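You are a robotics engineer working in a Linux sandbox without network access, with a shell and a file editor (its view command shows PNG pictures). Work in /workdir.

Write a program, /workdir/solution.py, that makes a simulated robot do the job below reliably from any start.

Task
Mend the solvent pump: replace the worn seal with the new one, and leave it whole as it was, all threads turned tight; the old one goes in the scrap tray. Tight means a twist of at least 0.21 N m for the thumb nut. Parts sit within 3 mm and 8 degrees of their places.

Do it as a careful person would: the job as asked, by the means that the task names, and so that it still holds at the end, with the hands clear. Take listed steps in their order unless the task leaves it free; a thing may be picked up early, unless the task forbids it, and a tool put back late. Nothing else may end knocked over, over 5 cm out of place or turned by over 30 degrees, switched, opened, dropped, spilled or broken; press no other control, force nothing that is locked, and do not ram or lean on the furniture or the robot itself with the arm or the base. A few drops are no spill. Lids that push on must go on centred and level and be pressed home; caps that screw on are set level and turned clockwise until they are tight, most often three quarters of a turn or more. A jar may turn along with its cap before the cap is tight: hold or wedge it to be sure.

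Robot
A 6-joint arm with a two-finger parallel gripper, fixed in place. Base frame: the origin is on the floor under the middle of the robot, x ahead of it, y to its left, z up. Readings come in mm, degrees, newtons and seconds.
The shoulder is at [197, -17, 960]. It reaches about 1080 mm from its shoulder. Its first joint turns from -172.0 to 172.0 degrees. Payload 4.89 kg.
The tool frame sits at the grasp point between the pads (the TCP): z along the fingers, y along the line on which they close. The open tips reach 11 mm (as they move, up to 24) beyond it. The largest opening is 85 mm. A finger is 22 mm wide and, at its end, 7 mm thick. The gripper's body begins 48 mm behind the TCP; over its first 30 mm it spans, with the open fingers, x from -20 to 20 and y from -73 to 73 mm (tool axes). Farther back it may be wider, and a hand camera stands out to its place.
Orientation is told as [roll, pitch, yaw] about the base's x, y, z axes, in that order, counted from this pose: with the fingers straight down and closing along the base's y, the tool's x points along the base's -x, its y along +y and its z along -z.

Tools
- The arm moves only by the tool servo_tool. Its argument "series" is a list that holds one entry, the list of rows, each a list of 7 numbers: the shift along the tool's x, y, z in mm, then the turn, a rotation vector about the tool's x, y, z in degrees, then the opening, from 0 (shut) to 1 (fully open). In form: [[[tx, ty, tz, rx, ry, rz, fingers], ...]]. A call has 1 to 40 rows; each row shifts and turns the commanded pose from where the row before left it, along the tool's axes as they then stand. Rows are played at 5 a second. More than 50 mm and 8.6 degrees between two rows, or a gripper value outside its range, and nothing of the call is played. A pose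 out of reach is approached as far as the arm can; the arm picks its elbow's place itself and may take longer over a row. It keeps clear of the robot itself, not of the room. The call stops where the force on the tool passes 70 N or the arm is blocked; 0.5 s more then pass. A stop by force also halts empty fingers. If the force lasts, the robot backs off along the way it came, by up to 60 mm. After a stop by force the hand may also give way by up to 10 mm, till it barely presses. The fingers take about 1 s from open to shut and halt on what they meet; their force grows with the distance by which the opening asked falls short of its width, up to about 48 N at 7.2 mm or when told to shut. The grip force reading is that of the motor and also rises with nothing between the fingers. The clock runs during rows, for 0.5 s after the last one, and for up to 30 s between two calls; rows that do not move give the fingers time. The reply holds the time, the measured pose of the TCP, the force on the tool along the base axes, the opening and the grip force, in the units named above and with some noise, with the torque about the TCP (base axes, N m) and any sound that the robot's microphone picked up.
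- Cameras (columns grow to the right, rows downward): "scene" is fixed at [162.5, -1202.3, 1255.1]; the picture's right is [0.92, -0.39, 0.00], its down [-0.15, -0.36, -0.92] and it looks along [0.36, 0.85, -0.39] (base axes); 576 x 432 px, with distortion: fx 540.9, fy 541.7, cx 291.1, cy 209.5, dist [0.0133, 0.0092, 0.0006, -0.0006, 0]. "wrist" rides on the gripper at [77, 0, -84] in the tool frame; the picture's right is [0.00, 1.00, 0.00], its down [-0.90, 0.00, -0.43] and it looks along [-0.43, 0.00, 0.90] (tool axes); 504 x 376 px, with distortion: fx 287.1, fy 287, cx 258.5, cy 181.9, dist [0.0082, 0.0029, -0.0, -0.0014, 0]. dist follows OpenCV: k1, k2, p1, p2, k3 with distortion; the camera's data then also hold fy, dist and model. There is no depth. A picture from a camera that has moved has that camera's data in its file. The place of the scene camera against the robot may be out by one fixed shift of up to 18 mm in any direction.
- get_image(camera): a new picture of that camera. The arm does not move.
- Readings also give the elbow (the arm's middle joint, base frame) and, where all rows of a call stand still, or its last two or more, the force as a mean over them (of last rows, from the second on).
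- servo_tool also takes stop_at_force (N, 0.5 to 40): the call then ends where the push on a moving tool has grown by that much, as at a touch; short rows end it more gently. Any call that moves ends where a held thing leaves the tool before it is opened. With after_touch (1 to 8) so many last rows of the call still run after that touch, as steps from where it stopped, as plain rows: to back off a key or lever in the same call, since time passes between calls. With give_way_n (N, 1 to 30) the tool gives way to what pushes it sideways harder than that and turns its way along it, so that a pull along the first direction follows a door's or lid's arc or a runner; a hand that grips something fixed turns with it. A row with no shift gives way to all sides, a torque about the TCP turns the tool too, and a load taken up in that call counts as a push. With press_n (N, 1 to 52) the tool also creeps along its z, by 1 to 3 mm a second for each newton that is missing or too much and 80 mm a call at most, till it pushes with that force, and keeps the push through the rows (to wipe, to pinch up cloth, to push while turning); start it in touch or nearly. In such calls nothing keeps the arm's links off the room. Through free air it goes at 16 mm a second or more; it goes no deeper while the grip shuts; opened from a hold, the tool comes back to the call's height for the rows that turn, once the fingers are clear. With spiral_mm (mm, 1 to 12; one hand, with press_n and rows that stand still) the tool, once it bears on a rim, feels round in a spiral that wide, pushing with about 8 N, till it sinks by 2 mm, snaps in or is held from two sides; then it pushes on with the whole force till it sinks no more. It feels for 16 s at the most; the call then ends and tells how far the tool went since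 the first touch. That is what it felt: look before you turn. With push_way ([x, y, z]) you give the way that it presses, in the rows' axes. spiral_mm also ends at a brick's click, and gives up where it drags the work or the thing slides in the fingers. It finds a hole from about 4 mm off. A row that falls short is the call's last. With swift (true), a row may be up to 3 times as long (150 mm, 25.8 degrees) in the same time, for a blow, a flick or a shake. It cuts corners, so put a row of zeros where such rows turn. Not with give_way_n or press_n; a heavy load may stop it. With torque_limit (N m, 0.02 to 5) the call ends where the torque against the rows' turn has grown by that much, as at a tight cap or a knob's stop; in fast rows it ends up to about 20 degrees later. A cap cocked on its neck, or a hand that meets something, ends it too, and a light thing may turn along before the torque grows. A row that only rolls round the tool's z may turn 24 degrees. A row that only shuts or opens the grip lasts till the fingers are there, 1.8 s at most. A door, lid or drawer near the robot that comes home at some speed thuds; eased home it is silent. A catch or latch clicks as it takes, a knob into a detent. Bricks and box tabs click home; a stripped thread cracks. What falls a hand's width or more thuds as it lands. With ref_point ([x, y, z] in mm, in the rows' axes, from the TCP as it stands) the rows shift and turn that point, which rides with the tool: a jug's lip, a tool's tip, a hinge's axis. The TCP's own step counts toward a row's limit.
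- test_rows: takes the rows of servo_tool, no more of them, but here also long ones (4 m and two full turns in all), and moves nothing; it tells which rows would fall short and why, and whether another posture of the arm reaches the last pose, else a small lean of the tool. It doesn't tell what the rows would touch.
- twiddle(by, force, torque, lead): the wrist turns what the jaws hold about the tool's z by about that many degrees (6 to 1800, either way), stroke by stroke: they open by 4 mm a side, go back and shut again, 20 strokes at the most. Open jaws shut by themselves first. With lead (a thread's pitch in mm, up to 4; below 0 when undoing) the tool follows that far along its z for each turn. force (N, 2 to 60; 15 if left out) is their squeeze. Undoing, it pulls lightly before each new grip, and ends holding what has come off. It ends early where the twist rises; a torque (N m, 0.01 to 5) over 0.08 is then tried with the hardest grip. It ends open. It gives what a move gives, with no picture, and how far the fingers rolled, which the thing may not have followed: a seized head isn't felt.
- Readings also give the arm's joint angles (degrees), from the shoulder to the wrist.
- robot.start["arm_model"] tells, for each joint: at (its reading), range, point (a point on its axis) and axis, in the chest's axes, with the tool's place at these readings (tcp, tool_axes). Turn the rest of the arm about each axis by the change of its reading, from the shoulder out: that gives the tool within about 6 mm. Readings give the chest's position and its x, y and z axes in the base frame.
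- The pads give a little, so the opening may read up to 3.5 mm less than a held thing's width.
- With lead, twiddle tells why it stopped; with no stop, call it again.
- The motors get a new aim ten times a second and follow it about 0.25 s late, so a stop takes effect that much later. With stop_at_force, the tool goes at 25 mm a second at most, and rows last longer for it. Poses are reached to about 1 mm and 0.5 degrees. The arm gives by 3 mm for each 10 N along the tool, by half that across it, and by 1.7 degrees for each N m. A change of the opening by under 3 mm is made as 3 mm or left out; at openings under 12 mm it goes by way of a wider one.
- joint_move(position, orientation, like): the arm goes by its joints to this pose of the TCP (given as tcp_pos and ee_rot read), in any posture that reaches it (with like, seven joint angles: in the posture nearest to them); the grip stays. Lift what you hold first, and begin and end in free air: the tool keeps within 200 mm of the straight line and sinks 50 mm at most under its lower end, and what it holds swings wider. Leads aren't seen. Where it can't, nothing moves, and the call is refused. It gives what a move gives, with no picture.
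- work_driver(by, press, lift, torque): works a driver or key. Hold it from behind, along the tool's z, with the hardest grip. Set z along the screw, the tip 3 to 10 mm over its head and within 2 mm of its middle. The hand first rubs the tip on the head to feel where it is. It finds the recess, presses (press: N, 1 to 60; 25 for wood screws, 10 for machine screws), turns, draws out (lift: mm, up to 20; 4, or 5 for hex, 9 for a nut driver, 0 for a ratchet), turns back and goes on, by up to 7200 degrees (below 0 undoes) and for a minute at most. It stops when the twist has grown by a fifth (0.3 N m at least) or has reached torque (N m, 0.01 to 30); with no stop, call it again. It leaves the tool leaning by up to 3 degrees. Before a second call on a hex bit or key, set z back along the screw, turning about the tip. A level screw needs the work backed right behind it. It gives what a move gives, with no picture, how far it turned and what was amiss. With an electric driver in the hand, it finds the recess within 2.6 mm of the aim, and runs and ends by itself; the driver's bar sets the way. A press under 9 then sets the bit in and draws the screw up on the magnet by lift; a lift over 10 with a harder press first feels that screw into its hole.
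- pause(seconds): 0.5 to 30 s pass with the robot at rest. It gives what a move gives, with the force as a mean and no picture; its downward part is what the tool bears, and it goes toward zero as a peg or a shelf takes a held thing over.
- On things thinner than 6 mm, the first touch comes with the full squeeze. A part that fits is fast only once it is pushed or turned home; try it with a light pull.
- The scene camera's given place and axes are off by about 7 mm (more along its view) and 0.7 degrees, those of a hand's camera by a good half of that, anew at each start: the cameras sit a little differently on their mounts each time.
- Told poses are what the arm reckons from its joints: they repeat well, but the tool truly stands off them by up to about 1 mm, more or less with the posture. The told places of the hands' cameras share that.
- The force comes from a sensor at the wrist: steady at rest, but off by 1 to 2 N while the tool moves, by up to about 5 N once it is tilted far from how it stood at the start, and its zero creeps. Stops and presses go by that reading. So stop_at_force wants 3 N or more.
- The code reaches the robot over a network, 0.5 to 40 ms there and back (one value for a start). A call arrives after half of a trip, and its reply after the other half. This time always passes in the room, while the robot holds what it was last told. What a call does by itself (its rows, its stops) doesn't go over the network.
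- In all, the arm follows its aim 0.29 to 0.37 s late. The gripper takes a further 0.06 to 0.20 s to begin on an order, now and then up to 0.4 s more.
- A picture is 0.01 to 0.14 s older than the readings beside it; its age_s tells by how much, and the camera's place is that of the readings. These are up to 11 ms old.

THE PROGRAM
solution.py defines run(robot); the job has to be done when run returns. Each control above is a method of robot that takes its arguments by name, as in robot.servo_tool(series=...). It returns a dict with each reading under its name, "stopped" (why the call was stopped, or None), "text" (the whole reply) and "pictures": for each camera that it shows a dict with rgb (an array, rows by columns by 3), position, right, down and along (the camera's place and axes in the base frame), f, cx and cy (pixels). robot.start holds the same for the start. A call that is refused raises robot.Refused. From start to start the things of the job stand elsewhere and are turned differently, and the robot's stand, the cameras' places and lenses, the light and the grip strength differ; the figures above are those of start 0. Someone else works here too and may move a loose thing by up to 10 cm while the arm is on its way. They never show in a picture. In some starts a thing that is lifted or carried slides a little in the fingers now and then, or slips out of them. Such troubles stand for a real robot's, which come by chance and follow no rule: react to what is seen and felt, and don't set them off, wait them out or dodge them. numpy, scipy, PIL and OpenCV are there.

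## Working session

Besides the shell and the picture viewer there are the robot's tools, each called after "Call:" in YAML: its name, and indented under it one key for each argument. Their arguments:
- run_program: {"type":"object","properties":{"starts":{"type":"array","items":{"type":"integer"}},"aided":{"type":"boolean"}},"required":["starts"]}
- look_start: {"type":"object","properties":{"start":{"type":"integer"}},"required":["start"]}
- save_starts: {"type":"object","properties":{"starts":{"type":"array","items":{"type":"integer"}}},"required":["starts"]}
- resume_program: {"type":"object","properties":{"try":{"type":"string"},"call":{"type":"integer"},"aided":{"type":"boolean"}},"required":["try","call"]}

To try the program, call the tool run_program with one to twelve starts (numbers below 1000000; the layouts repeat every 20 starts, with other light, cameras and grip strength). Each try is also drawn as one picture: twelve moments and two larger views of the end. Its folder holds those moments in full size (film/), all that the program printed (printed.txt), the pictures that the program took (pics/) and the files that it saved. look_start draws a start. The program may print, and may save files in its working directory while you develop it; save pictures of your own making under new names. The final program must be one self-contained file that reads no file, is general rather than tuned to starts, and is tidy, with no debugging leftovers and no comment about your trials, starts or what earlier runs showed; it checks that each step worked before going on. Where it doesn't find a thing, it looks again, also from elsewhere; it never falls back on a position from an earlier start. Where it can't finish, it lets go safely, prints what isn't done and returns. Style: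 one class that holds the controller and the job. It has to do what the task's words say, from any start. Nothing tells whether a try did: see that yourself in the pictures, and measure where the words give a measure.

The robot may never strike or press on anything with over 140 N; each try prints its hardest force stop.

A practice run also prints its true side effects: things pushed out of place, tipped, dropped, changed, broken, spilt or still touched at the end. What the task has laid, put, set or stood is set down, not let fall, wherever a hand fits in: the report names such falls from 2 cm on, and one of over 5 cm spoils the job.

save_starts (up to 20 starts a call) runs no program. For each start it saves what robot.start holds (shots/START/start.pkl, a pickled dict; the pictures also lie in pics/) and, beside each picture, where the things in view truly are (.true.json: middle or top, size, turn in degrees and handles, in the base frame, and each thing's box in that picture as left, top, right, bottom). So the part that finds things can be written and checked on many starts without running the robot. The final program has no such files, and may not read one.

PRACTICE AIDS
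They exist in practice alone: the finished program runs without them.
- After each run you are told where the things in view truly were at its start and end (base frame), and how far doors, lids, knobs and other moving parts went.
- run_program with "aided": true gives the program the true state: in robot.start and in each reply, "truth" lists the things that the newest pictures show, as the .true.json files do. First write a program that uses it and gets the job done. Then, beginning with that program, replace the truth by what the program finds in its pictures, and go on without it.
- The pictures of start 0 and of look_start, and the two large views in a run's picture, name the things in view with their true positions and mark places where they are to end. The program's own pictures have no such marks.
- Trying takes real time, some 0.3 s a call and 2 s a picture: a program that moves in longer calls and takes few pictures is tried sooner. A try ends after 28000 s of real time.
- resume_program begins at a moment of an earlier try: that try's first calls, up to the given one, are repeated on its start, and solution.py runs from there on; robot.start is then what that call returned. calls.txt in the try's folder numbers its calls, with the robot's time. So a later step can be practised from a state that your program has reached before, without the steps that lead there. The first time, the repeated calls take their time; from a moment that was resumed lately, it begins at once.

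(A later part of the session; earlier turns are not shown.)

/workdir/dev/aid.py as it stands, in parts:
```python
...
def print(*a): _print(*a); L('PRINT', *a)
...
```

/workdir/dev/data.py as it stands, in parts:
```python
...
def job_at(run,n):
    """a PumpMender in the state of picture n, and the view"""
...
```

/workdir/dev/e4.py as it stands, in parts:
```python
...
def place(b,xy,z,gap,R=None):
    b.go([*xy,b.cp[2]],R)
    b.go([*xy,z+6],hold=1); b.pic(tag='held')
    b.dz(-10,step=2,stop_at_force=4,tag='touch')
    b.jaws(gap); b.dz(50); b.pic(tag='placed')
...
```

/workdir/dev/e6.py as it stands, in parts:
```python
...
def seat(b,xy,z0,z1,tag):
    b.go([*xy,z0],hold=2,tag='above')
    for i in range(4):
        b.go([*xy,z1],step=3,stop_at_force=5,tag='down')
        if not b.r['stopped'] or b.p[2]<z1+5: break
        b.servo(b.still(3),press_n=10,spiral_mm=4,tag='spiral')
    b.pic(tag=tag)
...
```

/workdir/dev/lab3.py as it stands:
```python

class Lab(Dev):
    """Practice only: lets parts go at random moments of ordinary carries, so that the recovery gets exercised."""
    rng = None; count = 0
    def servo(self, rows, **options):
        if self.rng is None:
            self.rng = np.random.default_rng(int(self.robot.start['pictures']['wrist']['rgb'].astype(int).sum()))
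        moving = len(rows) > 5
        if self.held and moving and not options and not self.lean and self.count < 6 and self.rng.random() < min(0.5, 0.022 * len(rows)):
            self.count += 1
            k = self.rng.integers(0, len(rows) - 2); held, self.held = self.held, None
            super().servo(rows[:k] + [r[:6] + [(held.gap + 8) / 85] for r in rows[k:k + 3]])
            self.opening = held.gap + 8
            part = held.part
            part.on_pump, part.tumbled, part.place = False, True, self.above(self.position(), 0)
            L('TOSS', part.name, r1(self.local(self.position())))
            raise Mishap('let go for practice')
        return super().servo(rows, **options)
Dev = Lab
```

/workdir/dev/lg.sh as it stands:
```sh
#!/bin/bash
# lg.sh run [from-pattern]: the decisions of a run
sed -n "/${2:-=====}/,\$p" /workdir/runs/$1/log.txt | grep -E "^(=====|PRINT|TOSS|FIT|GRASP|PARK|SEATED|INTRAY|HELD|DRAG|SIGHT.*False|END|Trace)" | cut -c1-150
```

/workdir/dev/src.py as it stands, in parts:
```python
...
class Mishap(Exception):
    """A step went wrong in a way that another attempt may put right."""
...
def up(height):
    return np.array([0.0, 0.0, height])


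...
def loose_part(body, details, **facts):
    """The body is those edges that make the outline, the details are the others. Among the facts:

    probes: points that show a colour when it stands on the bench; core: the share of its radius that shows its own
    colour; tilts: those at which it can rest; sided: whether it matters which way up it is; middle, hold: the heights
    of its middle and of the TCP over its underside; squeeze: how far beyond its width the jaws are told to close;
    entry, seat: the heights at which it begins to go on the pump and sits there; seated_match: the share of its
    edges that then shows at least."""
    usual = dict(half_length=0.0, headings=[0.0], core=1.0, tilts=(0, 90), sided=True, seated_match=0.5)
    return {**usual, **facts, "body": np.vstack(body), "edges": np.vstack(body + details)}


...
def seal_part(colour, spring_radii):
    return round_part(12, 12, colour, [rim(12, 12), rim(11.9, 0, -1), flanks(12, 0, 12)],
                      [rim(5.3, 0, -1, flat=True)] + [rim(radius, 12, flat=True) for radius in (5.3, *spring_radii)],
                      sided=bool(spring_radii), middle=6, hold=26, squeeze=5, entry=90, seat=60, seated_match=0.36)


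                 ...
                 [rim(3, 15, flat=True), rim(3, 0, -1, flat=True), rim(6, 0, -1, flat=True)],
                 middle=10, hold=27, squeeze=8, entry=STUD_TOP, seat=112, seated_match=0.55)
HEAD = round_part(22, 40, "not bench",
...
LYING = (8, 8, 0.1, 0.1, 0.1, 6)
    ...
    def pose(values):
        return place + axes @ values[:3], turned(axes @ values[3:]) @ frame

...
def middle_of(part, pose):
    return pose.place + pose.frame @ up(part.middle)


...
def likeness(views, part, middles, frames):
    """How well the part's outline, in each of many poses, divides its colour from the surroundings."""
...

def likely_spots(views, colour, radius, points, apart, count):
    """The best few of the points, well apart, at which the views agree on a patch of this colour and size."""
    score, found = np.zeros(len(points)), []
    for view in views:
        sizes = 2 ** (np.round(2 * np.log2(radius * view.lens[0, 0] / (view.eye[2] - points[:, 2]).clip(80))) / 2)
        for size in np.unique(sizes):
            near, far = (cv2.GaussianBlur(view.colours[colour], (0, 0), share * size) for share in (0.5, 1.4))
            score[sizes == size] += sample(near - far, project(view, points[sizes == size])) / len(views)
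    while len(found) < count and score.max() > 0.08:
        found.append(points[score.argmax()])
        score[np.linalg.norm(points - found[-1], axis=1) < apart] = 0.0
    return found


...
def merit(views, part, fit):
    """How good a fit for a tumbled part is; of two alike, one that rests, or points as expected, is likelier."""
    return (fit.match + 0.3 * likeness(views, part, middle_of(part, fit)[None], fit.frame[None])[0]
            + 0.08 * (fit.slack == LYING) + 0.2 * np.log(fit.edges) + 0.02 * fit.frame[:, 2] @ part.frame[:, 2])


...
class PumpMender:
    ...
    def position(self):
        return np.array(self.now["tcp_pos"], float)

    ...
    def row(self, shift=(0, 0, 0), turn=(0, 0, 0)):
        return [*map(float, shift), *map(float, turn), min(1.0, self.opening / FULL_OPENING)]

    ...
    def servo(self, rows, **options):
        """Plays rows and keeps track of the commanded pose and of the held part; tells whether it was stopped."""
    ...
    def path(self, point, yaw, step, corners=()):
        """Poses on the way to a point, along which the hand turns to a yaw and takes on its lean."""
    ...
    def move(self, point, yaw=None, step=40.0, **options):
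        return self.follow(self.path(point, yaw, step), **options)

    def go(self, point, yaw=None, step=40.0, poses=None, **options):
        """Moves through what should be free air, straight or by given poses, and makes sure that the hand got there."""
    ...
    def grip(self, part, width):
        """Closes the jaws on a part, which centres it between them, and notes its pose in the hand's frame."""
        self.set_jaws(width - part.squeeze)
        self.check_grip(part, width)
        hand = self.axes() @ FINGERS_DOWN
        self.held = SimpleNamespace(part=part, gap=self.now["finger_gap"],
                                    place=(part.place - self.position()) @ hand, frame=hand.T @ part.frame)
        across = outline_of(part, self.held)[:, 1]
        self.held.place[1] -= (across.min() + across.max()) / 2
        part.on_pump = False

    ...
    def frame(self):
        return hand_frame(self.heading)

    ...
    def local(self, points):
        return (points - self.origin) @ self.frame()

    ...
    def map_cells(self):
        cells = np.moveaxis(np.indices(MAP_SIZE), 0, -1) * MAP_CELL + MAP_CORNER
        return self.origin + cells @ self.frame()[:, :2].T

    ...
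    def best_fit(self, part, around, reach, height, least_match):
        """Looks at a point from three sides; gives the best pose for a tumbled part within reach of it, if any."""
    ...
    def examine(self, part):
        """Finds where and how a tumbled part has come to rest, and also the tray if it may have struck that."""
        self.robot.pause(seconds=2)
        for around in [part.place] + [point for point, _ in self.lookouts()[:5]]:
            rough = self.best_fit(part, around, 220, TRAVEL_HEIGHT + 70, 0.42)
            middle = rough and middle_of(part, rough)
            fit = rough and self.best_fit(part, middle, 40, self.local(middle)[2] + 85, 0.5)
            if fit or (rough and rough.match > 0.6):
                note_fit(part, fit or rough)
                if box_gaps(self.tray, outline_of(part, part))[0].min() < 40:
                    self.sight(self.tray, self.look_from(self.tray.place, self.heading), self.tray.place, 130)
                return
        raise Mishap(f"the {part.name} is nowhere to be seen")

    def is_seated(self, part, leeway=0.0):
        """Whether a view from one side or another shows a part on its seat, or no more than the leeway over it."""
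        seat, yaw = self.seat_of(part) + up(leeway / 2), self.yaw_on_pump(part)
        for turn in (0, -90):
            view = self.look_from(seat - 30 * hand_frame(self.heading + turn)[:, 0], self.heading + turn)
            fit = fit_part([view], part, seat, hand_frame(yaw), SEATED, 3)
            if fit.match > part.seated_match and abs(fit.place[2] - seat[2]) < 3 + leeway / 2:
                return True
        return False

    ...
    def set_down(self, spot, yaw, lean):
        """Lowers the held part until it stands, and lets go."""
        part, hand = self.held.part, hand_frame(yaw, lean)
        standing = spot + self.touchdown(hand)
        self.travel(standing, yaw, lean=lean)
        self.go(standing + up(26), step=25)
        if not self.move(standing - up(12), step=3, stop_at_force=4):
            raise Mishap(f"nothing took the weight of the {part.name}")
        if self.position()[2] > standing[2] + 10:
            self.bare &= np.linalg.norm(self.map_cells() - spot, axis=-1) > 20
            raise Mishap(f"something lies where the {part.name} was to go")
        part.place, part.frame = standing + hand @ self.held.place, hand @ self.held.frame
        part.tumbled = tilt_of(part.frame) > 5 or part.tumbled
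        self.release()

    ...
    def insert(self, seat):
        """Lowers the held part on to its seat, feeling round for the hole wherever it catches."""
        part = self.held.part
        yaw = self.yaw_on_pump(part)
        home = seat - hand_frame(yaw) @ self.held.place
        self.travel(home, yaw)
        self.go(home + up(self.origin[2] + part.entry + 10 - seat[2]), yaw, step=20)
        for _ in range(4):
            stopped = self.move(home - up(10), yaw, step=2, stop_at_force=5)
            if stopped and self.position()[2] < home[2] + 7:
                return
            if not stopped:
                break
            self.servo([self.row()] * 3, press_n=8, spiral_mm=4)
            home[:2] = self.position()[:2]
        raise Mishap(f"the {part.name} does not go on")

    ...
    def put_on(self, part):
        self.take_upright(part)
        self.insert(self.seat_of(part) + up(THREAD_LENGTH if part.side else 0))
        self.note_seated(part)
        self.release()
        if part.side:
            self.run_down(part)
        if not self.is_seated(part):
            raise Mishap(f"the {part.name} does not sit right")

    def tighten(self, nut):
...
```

View /tmp/a.png

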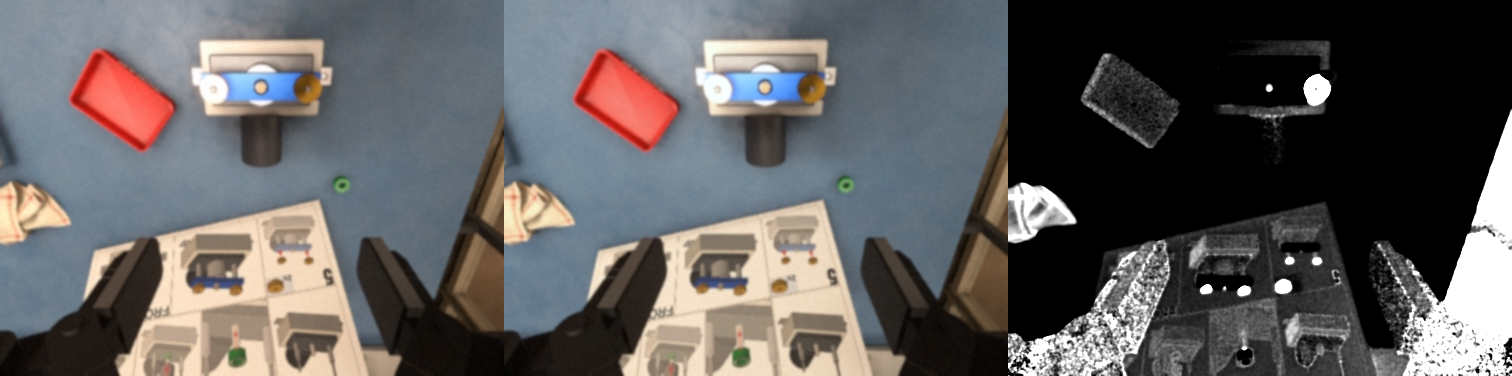

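```bash
cd /workdir; cp dev/src.py dev/src_v7.py; python - <<'EOF'
p='dev/src.py'; s=open(p).read()
def sub(a,b,n=1):
    global s
    assert s.count(a)==n,(a,s.count(a))
    s=s.replace(a,b)
sub('''    entry, seat: the heights at which it begins to go on the pump and sits there; seated_match: the share of its
    edges that then shows at least."""''','''    entry, seat: the heights at which it begins to go on the pump and sits there; seated_score: the least that the
    match of its edges and the likeness of its outline then add up to."""''')
sub("sided=True, seated_match=0.5)","sided=True, seated_score=0.66)")
sub("seat=60, seated_match=0.36)","seat=60, seated_score=0.85)")
sub("seat=112, seated_match=0.55)","seat=112)")
sub('''            if fit.match > part.seated_match and abs(fit.place[2] - seat[2]) < 3 + leeway / 2:
''','''            score = fit.match + likeness_of([view], part, fit)
            if score > part.seated_score and abs(fit.place[2] - seat[2]) < 3 + leeway / 2:
''')
sub('''def likely_spots(''','''def likeness_of(views, part, pose):
    return likeness(views, part, middle_of(part, pose)[None], pose.frame[None])[0]


def likely_spots(''')
sub('''    return (fit.match + 0.3 * likeness(views, part, middle_of(part, fit)[None], fit.frame[None])[0]
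            + 0.08 * (fit.slack == LYING) + 0.2 * np.log(fit.edges) + 0.02 * fit.frame[:, 2] @ part.frame[:, 2])
''','''    return (fit.match + 0.3 * likeness_of(views, part, fit) + 0.2 * np.log(fit.edges)
            + 0.08 * (fit.slack == LYING) + 0.02 * fit.frame[:, 2] @ part.frame[:, 2])
''')
sub('''        if not self.is_seated(part):
            raise Mishap(f"the {part.name} does not sit right")''','''        if not self.is_seated(part):
            part.on_pump, part.tumbled = False, True
            raise Mishap(f"the {part.name} does not sit right")''')
sub('''        for _ in range(4):
            stopped = self.move(home - up(10), yaw, step=2, stop_at_force=5)
            if stopped and self.position()[2] < home[2] + 7:
                return
            if not stopped:
                break
            self.servo([self.row()] * 3, press_n=8, spiral_mm=4)
            home[:2] = self.position()[:2]
        raise''','''        felt = home.copy()
        for _ in range(4):
            if np.linalg.norm(felt - home) > 6 or not self.move(felt - up(10), yaw, step=2, stop_at_force=5):
                break
            if self.position()[2] < home[2] + 7:
                return
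            self.servo([self.row()] * 3, press_n=8, spiral_mm=4)
            felt[:2] = self.position()[:2]
        part.tumbled = True
        raise''')
sub('''        """Lowers the held part until it stands, and lets go."""''','''        """Lowers the held part until it stands, and lets go. If it stands too high at a second try as well,
        it is taken to hang lower in the fingers than was thought."""''')
sub('''        if self.position()[2] > standing[2] + 10:
            self.bare &= np.linalg.norm(self.map_cells() - spot, axis=-1) > 20
''','''        if self.position()[2] > standing[2] + 10 and not self.held.stood_high:
            self.held.stood_high = part.tumbled = True
            self.bare &= np.linalg.norm(self.map_cells() - spot, axis=-1) > 20
''')
sub('''self.held = SimpleNamespace(part=part, gap=self.now["finger_gap"],
''','''self.held = SimpleNamespace(part=part, gap=self.now["finger_gap"], stood_high=False,
''')
sub('''            middle = rough and middle_of(part, rough)
            fit = rough and self.best_fit(part, middle, 40, self.local(middle)[2] + 85, 0.5)
''','''            if not rough and around is not part.place:
                continue
            middle = middle_of(part, rough or part)
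            fit = self.best_fit(part, middle, 40, self.local(middle)[2] + 85, 0.5)
''')
open(p,'w').write(s)
EOF
awk 'length>120' dev/src.py; grep -n "def examine" -A18 dev/src.py; grep -n "def scrap" -A14 dev/src.py
```

```text
888:    def examine(self, part):
889-        """Finds where and how a tumbled part has come to rest, and also the tray if it may have struck that."""
890-        self.robot.pause(seconds=2)
891-        for around in [part.place] + [point for point, _ in self.lookouts()[:5]]:
892-            rough = self.best_fit(part, around, 220, TRAVEL_HEIGHT + 70, 0.42)
893-            if not rough and around is not part.place:
894-                continue
895-            middle = middle_of(part, rough or part)
896-            fit = self.best_fit(part, middle, 40, self.local(middle)[2] + 85, 0.5)
897-            if fit or (rough and rough.match > 0.6):
898-                note_fit(part, fit or rough)
899-                if box_gaps(self.tray, outline_of(part, part))[0].min() < 40:
900-                    self.sight(self.tray, self.look_from(self.tray.place, self.heading), self.tray.place, 130)
901-                return
902-        raise Mishap(f"the {part.name} is nowhere to be seen")
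903-
904-    def is_seated(self, part, leeway=0.0):
905-        """Whether a view from one side or another shows a part on its seat, or no more than the leeway over it."""
906-        seat, yaw = self.seat_of(part) + up(leeway / 2), self.yaw_on_pump(part)
1219:    def scrap(self, seal):
1220-        if seal.tumbled and self.in_tray(seal):
1221-            return
1222-        self.find(self.tray)
1223-        self.take(seal)
1224-        bearing = self.polar(self.tray.place)[0]
1225-        lean = np.degrees(np.arcsin(np.clip(self.overreach(self.above(self.tray.place)) / WRIST_LENGTH, 0, 0.5)))
1226-        self.set_down(self.tray.place + up(4), bearing if lean else self.heading, lean)
1227-        seal.tumbled = True
1228-        if not self.in_tray(seal):
1229-            raise Mishap(f"the {seal.name} is not in the tray")
1230-
1231-    # ------------------------------------------------------------ putting it together
1232-
1233-    def insert(self, seat):
```

```bash
cd /workdir; cat dev/src.py dev/aid.py dev/lab3.py > solution.py; python -c "import ast;ast.parse(open('solution.py').read())"; python - <<'EOF'
import sys; sys.path.insert(0,'/workdir/dev')
import data,src,numpy as np
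from src import *
job,v,M=data.job_at('027_start441',311)
job.look_from=lambda *a,**k: v
print(job.is_seated(job.new_seal))
job,v,M=data.job_at('026_start426',137)
job.look_from=lambda *a,**k: v
print(job.is_seated(job.new_seal))
EOF
```

```text
False
True
```

Call:
run_program:
  starts: [441,448,452,453,454,455,456,457,458,459,342,355]
  aided: true

```text
start 441: the program ran to its end; ended at 3025 s after 783 calls; force stops 0; side effects: pm head on the floor; picture: runs/028_start441/film.png
truly, at the start (base frame, mm): new seal middle [614.0, -217.0, 746.0], turned 68.0 degrees; pump head middle [515.0, -350.0, 831.0], turned -90.0 degrees; clamp bar middle [515.0, -350.0, 846.0], turned -90.0 degrees; thumb nut middle [515.0, -303.0, 860.0], turned -90.0 degrees; thumb nut middle [515.0, -397.0, 860.0], turned -90.0 degrees; scrap top [593.0, -647.0, 744.0], turned -94.0 degrees
truly, at the end (base frame, mm): new seal middle [515.0, -350.0, 806.0], turned 93.0 degrees; clamp bar middle [605.0, -119.0, 746.0], turned -29.0 degrees; thumb nut middle [535.0, -189.0, 747.0], turned 77.0 degrees; thumb nut middle [596.0, -490.0, 747.0], turned -1.0 degrees; worn seal middle [599.0, -631.0, 750.0], turned -5.0 degrees; scrap top [593.0, -647.0, 744.0], turned -94.0 degrees; scrap tray middle [593.0, -647.0, 752.0], turned -94.0 degrees; steel tray middle [535.0, -860.0, 752.0], turned -90.0 degrees; muslin middle [734.0, -818.0, 766.0], its own corners [[685.0, -835.0, 741.0], [736.0, -929.0, 741.0], [776.0, -756.0, 772.0], [763.0, -690.0, 741.0]], 17% lying open
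Setback: let go for practice.
Setback: the right thumb nut lay too near something to be taken.
Setback: let go for practice.
Setback: the right thumb nut slipped out of the fingers.
Setback: let go for practice.
Setback: let go for practice.
Setback: the new seal lay too near something to be taken.
Setback: let go for practice.
Setback: let go for practice.
Setback: the pump head is nowhere to be seen.
Setback: the pump head is nowhere to be seen.
Setback: the pump head is nowhere to be seen.
Setback: the pump head is nowhere to be seen.
Setback: the pump head is nowhere to be seen.
Setback: the pump head is nowhere to be seen.
Setback: the pump head is nowhere to be seen.
Setback: the pump head is nowhere to be seen.
Not done: put on the pump head; put on the clamp bar; put on the right thumb nut; put on the left thumb nut; tighten the right thumb nut; tighten the left thumb nut.

start 448: the program ran to its end; ended at 1079 s after 485 calls; force stops 0; side effects: none; picture: runs/028_start448/film.png
truly, at the start (base frame, mm): new seal middle [686.0, -67.0, 746.0], turned -109.0 degrees; pump head middle [565.0, -350.0, 831.0], turned -90.0 degrees; clamp bar middle [565.0, -350.0, 846.0], turned -90.0 degrees; thumb nut middle [565.0, -303.0, 860.0], turned -90.0 degrees; thumb nut middle [565.0, -397.0, 860.0], turned -90.0 degrees; scrap top [621.0, -590.0, 744.0], turned -123.0 degrees
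truly, at the end (base frame, mm): new seal middle [686.0, -67.0, 746.0], turned -109.0 degrees; pump head middle [608.0, -181.0, 771.0], turned -90.0 degrees; clamp bar middle [764.0, -352.0, 746.0], turned -90.0 degrees; thumb nut middle [686.0, -262.0, 747.0], turned 71.0 degrees; thumb nut middle [684.0, -443.0, 747.0], turned 77.0 degrees; worn seal middle [600.0, -578.0, 751.0], turned 0.0 degrees; scrap top [601.0, -644.0, 744.0], turned -90.0 degrees; scrap tray middle [601.0, -644.0, 752.0], turned -90.0 degrees; muslin middle [784.0, -818.0, 766.0], its own corners [[734.0, -836.0, 741.0], [786.0, -930.0, 741.0], [825.0, -756.0, 772.0], [813.0, -691.0, 741.0]], 17% lying open; steel tray middle [585.0, -860.0, 752.0], turned -90.0 degrees; pump leaflet middle [937.0, -435.0, 873.0], turned -102.0 degrees
Setback: let go for practice.
Setback: the fingers did not close on the worn seal.
Setback: the fingers did not close on the worn seal.
Setback: the worn seal is not in the tray.
Setback: something lies where the worn seal was to go.
Setback: the fingers did not close on the worn seal.
Setback: the fingers did not close on the worn seal.
Setback: the worn seal is not in the tray.
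Setback: the fingers did not close on the worn seal.
Setback: the fingers did not close on the worn seal.
Not done: put the worn seal in the scrap tray; put on the new seal; put on the pump head; put on the clamp bar; put on the right thumb nut; put on the left thumb nut; tighten the right thumb nut; tighten the left thumb nut.

start 452: the program ran to its end; ended at 1575 s after 663 calls; force stops 0; side effects: none; picture: runs/028_start452/film.png
truly, at the start (base frame, mm): new seal middle [602.0, -287.0, 746.0], turned -74.0 degrees; pump head middle [565.0, -450.0, 831.0], turned -90.0 degrees; clamp bar middle [565.0, -450.0, 846.0], turned -90.0 degrees; thumb nut middle [565.0, -403.0, 860.0], turned -90.0 degrees; thumb nut middle [565.0, -497.0, 860.0], turned -90.0 degrees; scrap top [623.0, -594.0, 744.0], turned -121.0 degrees
truly, at the end (base frame, mm): pump head middle [564.0, -450.0, 831.0], turned -90.0 degrees; clamp bar middle [565.0, -450.0, 846.0], turned -90.0 degrees; thumb nut middle [565.0, -403.0, 860.0], turned 8.0 degrees; thumb nut middle [565.0, -497.0, 860.0], turned -15.0 degrees; worn seal middle [622.0, -593.0, 750.0], turned 0.0 degrees; scrap top [623.0, -594.0, 744.0], turned -121.0 degrees; scrap tray middle [623.0, -594.0, 752.0], turned -121.0 degrees; pump leaflet middle [924.0, -508.0, 873.0], turned -103.0 degrees
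Setback: let go for practice.
Setback: the new seal slipped out of the fingers.
Setback: let go for practice.
Setback: the new seal lay too near something to be taken.
Setback: let go for practice.
Setback: let go for practice.
Setback: let go for practice.
Setback: let go for practice.
The pump is mended.

start 453: the program ran to its end; ended at 1336 s after 503 calls; force stops 0; side effects: none; picture: runs/028_start453/film.png
truly, at the start (base frame, mm): new seal middle [780.0, -220.0, 746.0], turned 68.0 degrees; pump head middle [615.0, -350.0, 831.0], turned -90.0 degrees; clamp bar middle [615.0, -350.0, 846.0], turned -90.0 degrees; thumb nut middle [615.0, -303.0, 860.0], turned -90.0 degrees; thumb nut middle [615.0, -397.0, 860.0], turned -90.0 degrees; scrap top [649.0, -544.0, 744.0], turned -130.0 degrees
truly, at the end (base frame, mm): pump head middle [615.0, -350.0, 831.0], turned 56.0 degrees; clamp bar middle [615.0, -351.0, 846.0], turned -90.0 degrees; thumb nut middle [615.0, -303.0, 860.0], turned 59.0 degrees; thumb nut middle [615.0, -397.0, 860.0], turned 33.0 degrees; worn seal middle [650.0, -543.0, 750.0], turned 85.0 degrees; scrap top [649.0, -544.0, 744.0], turned -130.0 degrees; scrap tray middle [649.0, -544.0, 752.0], turned -130.0 degrees; pump leaflet middle [958.0, -432.0, 873.0], turned -75.0 degrees
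Setback: let go for practice.
Setback: the left thumb nut lay too near something to be taken.
Setback: let go for practice.
Setback: let go for practice.
Setback: let go for practice.
Setback: let go for practice.
Setback: let go for practice.
The pump is mended.

start 454: the program ran to its end; ended at 939 s after 410 calls; force stops 0; side effects: none; picture: runs/028_start454/film.png
truly, at the start (base frame, mm): new seal middle [686.0, -196.0, 746.0], turned 172.0 degrees; pump head middle [565.0, -300.0, 831.0], turned -90.0 degrees; clamp bar middle [565.0, -300.0, 846.0], turned -90.0 degrees; thumb nut middle [565.0, -253.0, 860.0], turned -90.0 degrees; thumb nut middle [565.0, -347.0, 860.0], turned -90.0 degrees; scrap top [642.0, -495.0, 744.0], turned -113.0 degrees
truly, at the end (base frame, mm): pump head middle [564.0, -300.0, 831.0], turned -90.0 degrees; clamp bar middle [565.0, -300.0, 846.0], turned -90.0 degrees; thumb nut middle [565.0, -253.0, 860.0], turned 21.0 degrees; thumb nut middle [565.0, -347.0, 860.0], turned 42.0 degrees; worn seal middle [603.0, -510.0, 750.0], turned -30.0 degrees; scrap top [642.0, -495.0, 744.0], turned -113.0 degrees; scrap tray middle [642.0, -495.0, 752.0], turned -113.0 degrees; pump leaflet middle [910.0, -320.0, 873.0], turned -104.0 degrees
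Setback: let go for practice.
Setback: let go for practice.
Setback: let go for practice.
Setback: let go for practice.
Setback: let go for practice.
The pump is mended.

start 455: the program ran to its end; ended at 1365 s after 523 calls; force stops 0; side effects: none; picture: runs/028_start455/film.png
truly, at the start (base frame, mm): new seal middle [619.0, -129.0, 746.0], turned -29.0 degrees; pump head middle [465.0, -250.0, 831.0], turned -90.0 degrees; clamp bar middle [465.0, -250.0, 846.0], turned -90.0 degrees; thumb nut middle [465.0, -203.0, 860.0], turned -90.0 degrees; thumb nut middle [465.0, -297.0, 860.0], turned -90.0 degrees; scrap top [550.0, -403.0, 744.0], turned -94.0 degrees; pump leaflet middle [778.0, -265.0, 873.0], turned -95.0 degrees
truly, at the end (base frame, mm): pump head middle [465.0, -250.0, 831.0], turned -95.0 degrees; clamp bar middle [465.0, -250.0, 846.0], turned -90.0 degrees; thumb nut middle [465.0, -203.0, 860.0], turned 167.0 degrees; thumb nut middle [465.0, -297.0, 860.0], turned 55.0 degrees; worn seal middle [549.0, -404.0, 750.0], turned 0.0 degrees; scrap top [550.0, -403.0, 744.0], turned -94.0 degrees; scrap tray middle [550.0, -403.0, 752.0], turned -94.0 degrees; pump leaflet middle [778.0, -265.0, 873.0], turned -95.0 degrees
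Setback: let go for practice.
Setback: let go for practice.
Setback: let go for practice.
Setback: let go for practice.
Setback: let go for practice.
Setback: let go for practice.
The pump is mended.

start 456: the program ran to its end; ended at 1211 s after 559 calls; force stops 0; side effects: none; picture: runs/028_start456/film.png
truly, at the start (base frame, mm): new seal middle [642.0, -127.0, 746.0], turned 100.0 degrees; pump head middle [615.0, -300.0, 831.0], turned -90.0 degrees; clamp bar middle [615.0, -300.0, 846.0], turned -90.0 degrees; thumb nut middle [615.0, -253.0, 860.0], turned -90.0 degrees; thumb nut middle [615.0, -347.0, 860.0], turned -90.0 degrees
truly, at the end (base frame, mm): pump head middle [615.0, -300.0, 831.0], turned -89.0 degrees; clamp bar middle [615.0, -300.0, 846.0], turned -90.0 degrees; thumb nut middle [615.0, -253.0, 860.0], turned 30.0 degrees; thumb nut middle [615.0, -347.0, 860.0], turned 14.0 degrees; worn seal middle [752.0, -542.0, 755.0], turned -128.0 degrees; scrap top [752.0, -542.0, 744.0], turned -132.0 degrees
Setback: let go for practice.
Setback: let go for practice.
Setback: let go for practice.
Setback: let go for practice.
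Setback: let go for practice.
Setback: the fingers did not close on the worn seal.
Setback: let go for practice.
The pump is mended.

start 457: the program ran to its end; ended at 1181 s after 465 calls; force stops 0; side effects: none; picture: runs/028_start457/film.png
truly, at the start (base frame, mm): new seal middle [546.0, -257.0, 746.0], turned 13.0 degrees; pump head middle [465.0, -400.0, 831.0], turned -90.0 degrees; clamp bar middle [465.0, -400.0, 846.0], turned -90.0 degrees; thumb nut middle [465.0, -353.0, 860.0], turned -90.0 degrees; thumb nut middle [465.0, -447.0, 860.0], turned -90.0 degrees; scrap top [600.0, -609.0, 744.0], turned -93.0 degrees
truly, at the end (base frame, mm): pump head middle [464.0, -400.0, 831.0], turned -92.0 degrees; clamp bar middle [464.0, -399.0, 846.0], turned -90.0 degrees; thumb nut middle [465.0, -353.0, 860.0], turned 47.0 degrees; thumb nut middle [465.0, -447.0, 860.0], turned -43.0 degrees; worn seal middle [599.0, -609.0, 750.0], turned -1.0 degrees; scrap top [600.0, -609.0, 744.0], turned -93.0 degrees; pump leaflet middle [803.0, -414.0, 873.0], turned -96.0 degrees; scrap tray middle [600.0, -609.0, 752.0], turned -93.0 degrees
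Setback: let go for practice.
Setback: let go for practice.
Setback: let go for practice.
Setback: the pump head slipped out of the fingers.
Setback: let go for practice.
The pump is mended.

start 458: the program ran to its end; ended at 3182 s after 738 calls; force stops 0; side effects: none; picture: runs/028_start458/film.png
truly, at the start (base frame, mm): new seal middle [572.0, -97.0, 746.0], turned 118.0 degrees; pump head middle [615.0, -400.0, 831.0], turned -90.0 degrees; clamp bar middle [615.0, -400.0, 846.0], turned -90.0 degrees; thumb nut middle [615.0, -353.0, 860.0], turned -90.0 degrees; thumb nut middle [615.0, -447.0, 860.0], turned -90.0 degrees; scrap top [614.0, -600.0, 744.0], turned -79.0 degrees
truly, at the end (base frame, mm): new seal middle [572.0, -97.0, 746.0], turned 118.0 degrees; pump head middle [925.0, -20.0, 22.0], turned -12.0 degrees; clamp bar middle [775.0, -181.0, 746.0], turned -90.0 degrees; thumb nut middle [665.0, -240.0, 747.0], turned 73.0 degrees; thumb nut middle [745.0, -309.0, 747.0], turned 78.0 degrees; worn seal middle [615.0, -401.0, 806.0], turned -86.0 degrees; scrap top [614.0, -600.0, 744.0], turned -79.0 degrees; scrap tray middle [614.0, -600.0, 752.0], turned -79.0 degrees; pump leaflet middle [925.0, -369.0, 873.0], turned -93.0 degrees
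Setback: let go for practice.
Setback: let go for practice.
Setback: let go for practice.
Setback: let go for practice.
Setback: the pump head is nowhere to be seen.
Setback: the pump head is nowhere to be seen.
Setback: the pump head is nowhere to be seen.
Setback: the pump head is nowhere to be seen.
Setback: the pump head is nowhere to be seen.
Setback: the pump head is nowhere to be seen.
Setback: the pump head is nowhere to be seen.
Setback: the pump head is nowhere to be seen.
Setback: the pump head is nowhere to be seen.
Not done: take off the pump head; put the worn seal in the scrap tray; put on the new seal; put on the pump head; put on the clamp bar; put on the right thumb nut; put on the left thumb nut; tighten the right thumb nut; tighten the left thumb nut.

start 459: the program ran to its end; ended at 1268 s after 543 calls; force stops 0; side effects: none; picture: runs/028_start459/film.png
truly, at the start (base frame, mm): new seal middle [762.0, -43.0, 746.0], turned 63.0 degrees; pump head middle [515.0, -350.0, 831.0], turned -90.0 degrees; clamp bar middle [515.0, -350.0, 846.0], turned -90.0 degrees; thumb nut middle [515.0, -303.0, 860.0], turned -90.0 degrees; thumb nut middle [515.0, -397.0, 860.0], turned -90.0 degrees; scrap top [582.0, -535.0, 744.0], turned -86.0 degrees
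truly, at the end (base frame, mm): pump head middle [515.0, -351.0, 831.0], turned -90.0 degrees; clamp bar middle [515.0, -351.0, 846.0], turned 90.0 degrees; thumb nut middle [515.0, -303.0, 860.0], turned 52.0 degrees; thumb nut middle [515.0, -397.0, 860.0], turned 15.0 degrees; worn seal middle [580.0, -541.0, 750.0], turned 0.0 degrees; scrap top [582.0, -551.0, 744.0], turned -90.0 degrees; scrap tray middle [582.0, -551.0, 752.0], turned -90.0 degrees; pump leaflet middle [879.0, -394.0, 873.0], turned -77.0 degrees
Setback: let go for practice.
Setback: let go for practice.
Setback: let go for practice.
Setback: the fingers met something on their way to the new seal.
Setback: let go for practice.
Setback: let go for practice.
The pump is mended.

start 342: the program ran to its end; ended at 2665 s after 819 calls; force stops 0; side effects: none; picture: runs/028_start342/film.png
truly, at the start (base frame, mm): new seal middle [447.0, -232.0, 746.0], turned -41.0 degrees; pump head middle [515.0, -450.0, 831.0], turned -90.0 degrees; clamp bar middle [515.0, -450.0, 846.0], turned -90.0 degrees; thumb nut middle [515.0, -403.0, 860.0], turned -90.0 degrees; thumb nut middle [515.0, -497.0, 860.0], turned -90.0 degrees; scrap top [738.0, -695.0, 744.0], turned -79.0 degrees
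truly, at the end (base frame, mm): pump head middle [516.0, -450.0, 831.0], turned -178.0 degrees; clamp bar middle [515.0, -450.0, 846.0], turned -90.0 degrees; thumb nut middle [515.0, -403.0, 860.0], turned 3.0 degrees; thumb nut middle [515.0, -497.0, 860.0], turned 19.0 degrees; worn seal middle [735.0, -696.0, 750.0], turned -17.0 degrees; scrap top [738.0, -695.0, 744.0], turned -79.0 degrees; pump leaflet middle [765.0, -355.0, 873.0], turned -77.0 degrees
Setback: let go for practice.
Setback: let go for practice.
Setback: let go for practice.
Setback: let go for practice.
Setback: the fingers met something on their way to the new seal.
Setback: let go for practice.
Setback: the pump head is nowhere to be seen.
Setback: the pump head is nowhere to be seen.
Setback: the pump head is nowhere to be seen.
Setback: the pump head is nowhere to be seen.
Setback: let go for practice.
The pump is mended.

start 355: the program ran to its end; ended at 1402 s after 573 calls; force stops 0; side effects: none; picture: runs/028_start355/film.png
truly, at the start (base frame, mm): new seal middle [619.0, -129.0, 746.0], turned -29.0 degrees; pump head middle [465.0, -250.0, 831.0], turned -90.0 degrees; clamp bar middle [465.0, -250.0, 846.0], turned -90.0 degrees; thumb nut middle [465.0, -203.0, 860.0], turned -90.0 degrees; thumb nut middle [465.0, -297.0, 860.0], turned -90.0 degrees; scrap top [550.0, -403.0, 744.0], turned -94.0 degrees
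truly, at the end (base frame, mm): pump head middle [465.0, -250.0, 831.0], turned -156.0 degrees; clamp bar middle [466.0, -250.0, 846.0], turned -90.0 degrees; thumb nut middle [465.0, -203.0, 860.0], turned -16.0 degrees; thumb nut middle [465.0, -297.0, 860.0], turned 16.0 degrees; worn seal middle [550.0, -402.0, 750.0], turned 0.0 degrees; scrap top [550.0, -403.0, 744.0], turned -94.0 degrees; scrap tray middle [550.0, -403.0, 752.0], turned -94.0 degrees; pump leaflet middle [778.0, -265.0, 873.0], turned -95.0 degrees
Setback: let go for practice.
Setback: the hand met something on its way.
Setback: the right thumb nut lay too near something to be taken.
Setback: let go for practice.
Setback: let go for practice.
Setback: let go for practice.
Setback: let go for practice.
The pump is mended.
```

```bash
cd /workdir; bash dev/lg.sh 028_start448 "===== scrap" | head -70; grep -o "scrap_tray\[[^ ]*" runs/028_start448/log.txt | uniq -c;  grep -o "worn_seal\[[^ ]*" runs/028_start448/log.txt | uniq -c
```

```text
===== scrap worn seal
TOSS worn seal [61.3, -81.2, 100.5]
PRINT Setback: let go for practice.
INTRAY False
SEATED worn seal False
FIT worn seal reach 220 ('R', [96.5, -174.5, 12.0], 'tilt', 90, 'match', 0.82) true tilt 90 err 1.0
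FIT worn seal reach 40 ('R', [97.2, -174.3, 12.0], 'tilt', 90, 'match', 0.73) true tilt 90 err 0.9
GRASP worn seal off [-0.0, -0.0, 20.0] yaw -32 lean 0 w 12.0 cost 2.0 room 7.9
PRINT Setback: the fingers did not close on the worn seal.
INTRAY False
SEATED worn seal False
FIT worn seal reach 220 ('f', [97.2, -174.8, 11.4], 'tilt', 81, 'match', 0.78) true tilt 90 err 2.7
FIT worn seal reach 40 ('R', [97.9, -173.4, 12.0], 'tilt', 90, 'match', 0.59) true tilt 90 err 1.3
GRASP worn seal off [0.0, 0.0, 20.0] yaw -212 lean 0 w 12.0 cost 4.0 room 12.6
PRINT Setback: the fingers did not close on the worn seal.
INTRAY False
SEATED worn seal False
FIT worn seal reach 220 ('R', [98.7, -172.3, 12.0], 'tilt', 90, 'match', 0.77) true tilt 90 err 1.3
FIT worn seal reach 40 ('f', [98.4, -172.7, 11.6], 'tilt', 87, 'match', 0.59) true tilt 90 err 1.7
GRASP worn seal off [-0.0, -0.0, 20.0] yaw -31 lean 15 w 13.4 cost 17.0 room 13.5
INTRAY False
PRINT Setback: the worn seal is not in the tray.
INTRAY False
SEATED worn seal False
FIT worn seal reach 220 ('f', [65.4, -229.6, 11.4], 'tilt', 80, 'match', 0.74) true tilt 90 err 3.0
FIT worn seal reach 40 ('f', [65.8, -227.6, 11.6], 'tilt', 88, 'match', 0.62) true tilt 90 err 1.2
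GRASP worn seal off [-0.0, -0.0, 20.0] yaw -2 lean 0 w 13.0 cost 2.9 room 12.4
PRINT Setback: something lies where the worn seal was to go.
HELD worn seal [1.2, 6.1, -21.6] was [0.5, 6.0, -20.2]
PARK worn seal [40.0, -170.0, 0.0] 0 0
INTRAY False
SEATED worn seal False
FIT worn seal reach 220 ('f', [39.7, -165.3, 10.9], 'tilt', 79, 'match', 0.73) true tilt 90 err 2.4
FIT worn seal reach 40 ('R', [39.8, -163.3, 12.0], 'tilt', 90, 'match', 0.6) true tilt 90 err 1.0
GRASP worn seal off [-0.0, 0.0, 20.0] yaw -180 lean 0 w 12.0 cost 3.0 room 12.3
PRINT Setback: the fingers did not close on the worn seal.
INTRAY False
SEATED worn seal False
FIT worn seal reach 220 ('f', [39.3, -164.1, 10.8], 'tilt', 79, 'match', 0.74) true tilt 90 err 2.2
FIT worn seal reach 40 ('R', [39.8, -162.1, 12.0], 'tilt', 90, 'match', 0.61) true tilt 90 err 0.9
GRASP worn seal off [0.0, -0.0, 20.0] yaw 0 lean 0 w 12.0 cost 3.0 room 12.3
PRINT Setback: the fingers did not close on the worn seal.
INTRAY False
SEATED worn seal False
FIT worn seal reach 220 ('f', [39.5, -162.2, 10.8], 'tilt', 78, 'match', 0.73) true tilt 90 err 2.3
FIT worn seal reach 40 ('f', [39.9, -160.8, 11.9], 'tilt', 86, 'match', 0.63) true tilt 90 err 1.4
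GRASP worn seal off [-0.0, -0.0, 20.0] yaw -3 lean -15 w 13.7 cost 17.9 room 13.2
INTRAY False
PRINT Setback: the worn seal is not in the tray.
INTRAY False
SEATED worn seal False
FIT worn seal reach 220 ('f', [36.9, -225.8, 11.4], 'tilt', 80, 'match', 0.65) true tilt 90 err 3.0
FIT worn seal reach 40 ('R', [37.0, -224.0, 12.0], 'tilt', 90, 'match', 0.59) true tilt 90 err 1.4
GRASP worn seal off [0.0, -0.0, 20.0] yaw -1 lean 0 w 12.0 cost 3.0 room 10.8
PRINT Setback: the fingers did not close on the worn seal.
INTRAY False
SEATED worn seal False
FIT worn seal reach 220 ('f', [37.0, -224.4, 11.5], 'tilt', 78, 'match', 0.75) true tilt 90 err 2.8
FIT worn seal reach 40 ('R', [36.9, -222.4, 12.0], 'tilt', 90, 'match', 0.64) true tilt 90 err 1.0
GRASP worn seal off [0.0, 0.0, 20.0] yaw -180 lean 0 w 12.0 cost 3.0 room 11.7
PRINT Setback: the fingers did not close on the worn seal.
===== withdraw 
PRINT Not done: put the worn seal in the scrap tray; put on the new seal; put on the pump head; put on the clamp bar; put on the right thumb nut; put 
END t 1079.2
     23 scrap_tray[621,
     12 scrap_tray[625,
     26 scrap_tray[626,
      1 scrap_tray[623,
     50 scrap_tray[601,
     12 scrap_tray[600,
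     12 worn_seal[657,
     12 worn_seal[658,
     12 worn_seal[659,
     14 worn_seal[628,
      1 worn_seal[625,
     36 worn_seal[603,
     26 worn_seal[600,
```

```bash
cd /workdir; for r in 441 458 342; do echo == $r; bash dev/lg.sh 028_start$r | grep -E "head" | grep -v "reach 220 None" | head -24; done
```

```text
== 441
===== take_off pump head
PARK pump head [110.0, -80.0, 0.0] 270 0
===== put_on pump head
GRASP pump head off [-0.0, 0.0, 20.0] yaw -90 lean 0 w 44.0 cost 0.0 room 16.4
TOSS pump head [86.3, -39.8, 110.6]
SEATED pump head False
FIT pump head reach 220 ('f', [132.9, -81.1, -0.2], 'tilt', 0, 'match', 0.94) true tilt 0 err 0.7
FIT pump head reach 40 ('f', [132.7, -81.5, 0.1], 'tilt', 0, 'match', 0.78) true tilt 0 err 0.7
GRASP pump head off [-0.0, -0.0, 20.0] yaw -90 lean 0 w 44.1 cost 0.2 room 23.6
TOSS pump head [15.7, 0.4, 145.1]
SEATED pump head False
FIT pump head reach 40 None true tilt 90 err None
PRINT Setback: the pump head is nowhere to be seen.
SEATED pump head False
FIT pump head reach 40 None true tilt 90 err None
PRINT Setback: the pump head is nowhere to be seen.
SEATED pump head False
FIT pump head reach 40 None true tilt 90 err None
PRINT Setback: the pump head is nowhere to be seen.
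SEATED pump head False
FIT pump head reach 40 None true tilt 90 err None
PRINT Setback: the pump head is nowhere to be seen.
SEATED pump head False
FIT pump head reach 40 None true tilt 90 err None
== 458
===== take_off pump head
PARK pump head [70.0, 250.0, 0.0] 270 0
TOSS pump head [62.5, 1.5, 115.1]
SEATED pump head False
FIT pump head reach 40 None true tilt 90 err None
FIT pump head reach 220 ('f', [215.0, -125.6, 46.2], 'tilt', 89, 'match', 0.48) true tilt 90 err 904.1
FIT pump head reach 40 None true tilt 90 err None
PRINT Setback: the pump head is nowhere to be seen.
SEATED pump head False
FIT pump head reach 40 None true tilt 90 err None
FIT pump head reach 220 ('f', [214.6, -125.6, 46.6], 'tilt', 89, 'match', 0.47) true tilt 90 err 904.3
FIT pump head reach 40 None true tilt 90 err None
PRINT Setback: the pump head is nowhere to be seen.
SEATED pump head False
FIT pump head reach 40 None true tilt 90 err None
FIT pump head reach 220 ('f', [214.9, -125.7, 46.1], 'tilt', 89, 'match', 0.46) true tilt 90 err 904.0
FIT pump head reach 40 None true tilt 90 err None
PRINT Setback: the pump head is nowhere to be seen.
SEATED pump head False
FIT pump head reach 220 ('f', [227.2, -57.4, 38.1], 'tilt', 92, 'match', 0.45) true tilt 90 err 891.6
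FIT pump head reach 40 None true tilt 90 err None
FIT pump head reach 220 ('f', [214.9, -125.7, 47.0], 'tilt', 90, 'match', 0.46) true tilt 90 err 904.5
FIT pump head reach 40 None true tilt 90 err None
PRINT Setback: the pump head is nowhere to be seen.
== 342
===== take_off pump head
PARK pump head [10.0, 210.0, 0.0] 270 0
===== put_on pump head
GRASP pump head off [0.0, -0.0, 20.0] yaw -90 lean 0 w 44.0 cost 0.0 room 20.9
TOSS pump head [-0.3, 0.8, 140.0]
SEATED pump head False
FIT pump head reach 220 ('f', [22.0, -22.3, 62.2], 'tilt', 21, 'match', 0.46) true tilt 44 err 10.0
FIT pump head reach 40 None true tilt 44 err None
FIT pump head reach 220 ('f', [-12.8, -26.0, 62.2], 'tilt', 20, 'match', 0.43) true tilt 44 err 25.0
FIT pump head reach 40 None true tilt 44 err None
PRINT Setback: the pump head is nowhere to be seen.
SEATED pump head False
FIT pump head reach 40 None true tilt 44 err None
FIT pump head reach 220 ('f', [21.5, -22.3, 62.3], 'tilt', 21, 'match', 0.42) true tilt 44 err 10.1
FIT pump head reach 40 None true tilt 44 err None
PRINT Setback: the pump head is nowhere to be seen.
SEATED pump head False
FIT pump head reach 40 None true tilt 44 err None
PRINT Setback: the pump head is nowhere to be seen.
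SEATED pump head False
FIT pump head reach 40 None true tilt 44 err None
PRINT Setback: the pump head is nowhere to be seen.
SEATED pump head False
FIT pump head reach 220 ('f', [21.4, -22.3, 61.8], 'tilt', 20, 'match', 0.45) true tilt 44 err 10.4
```

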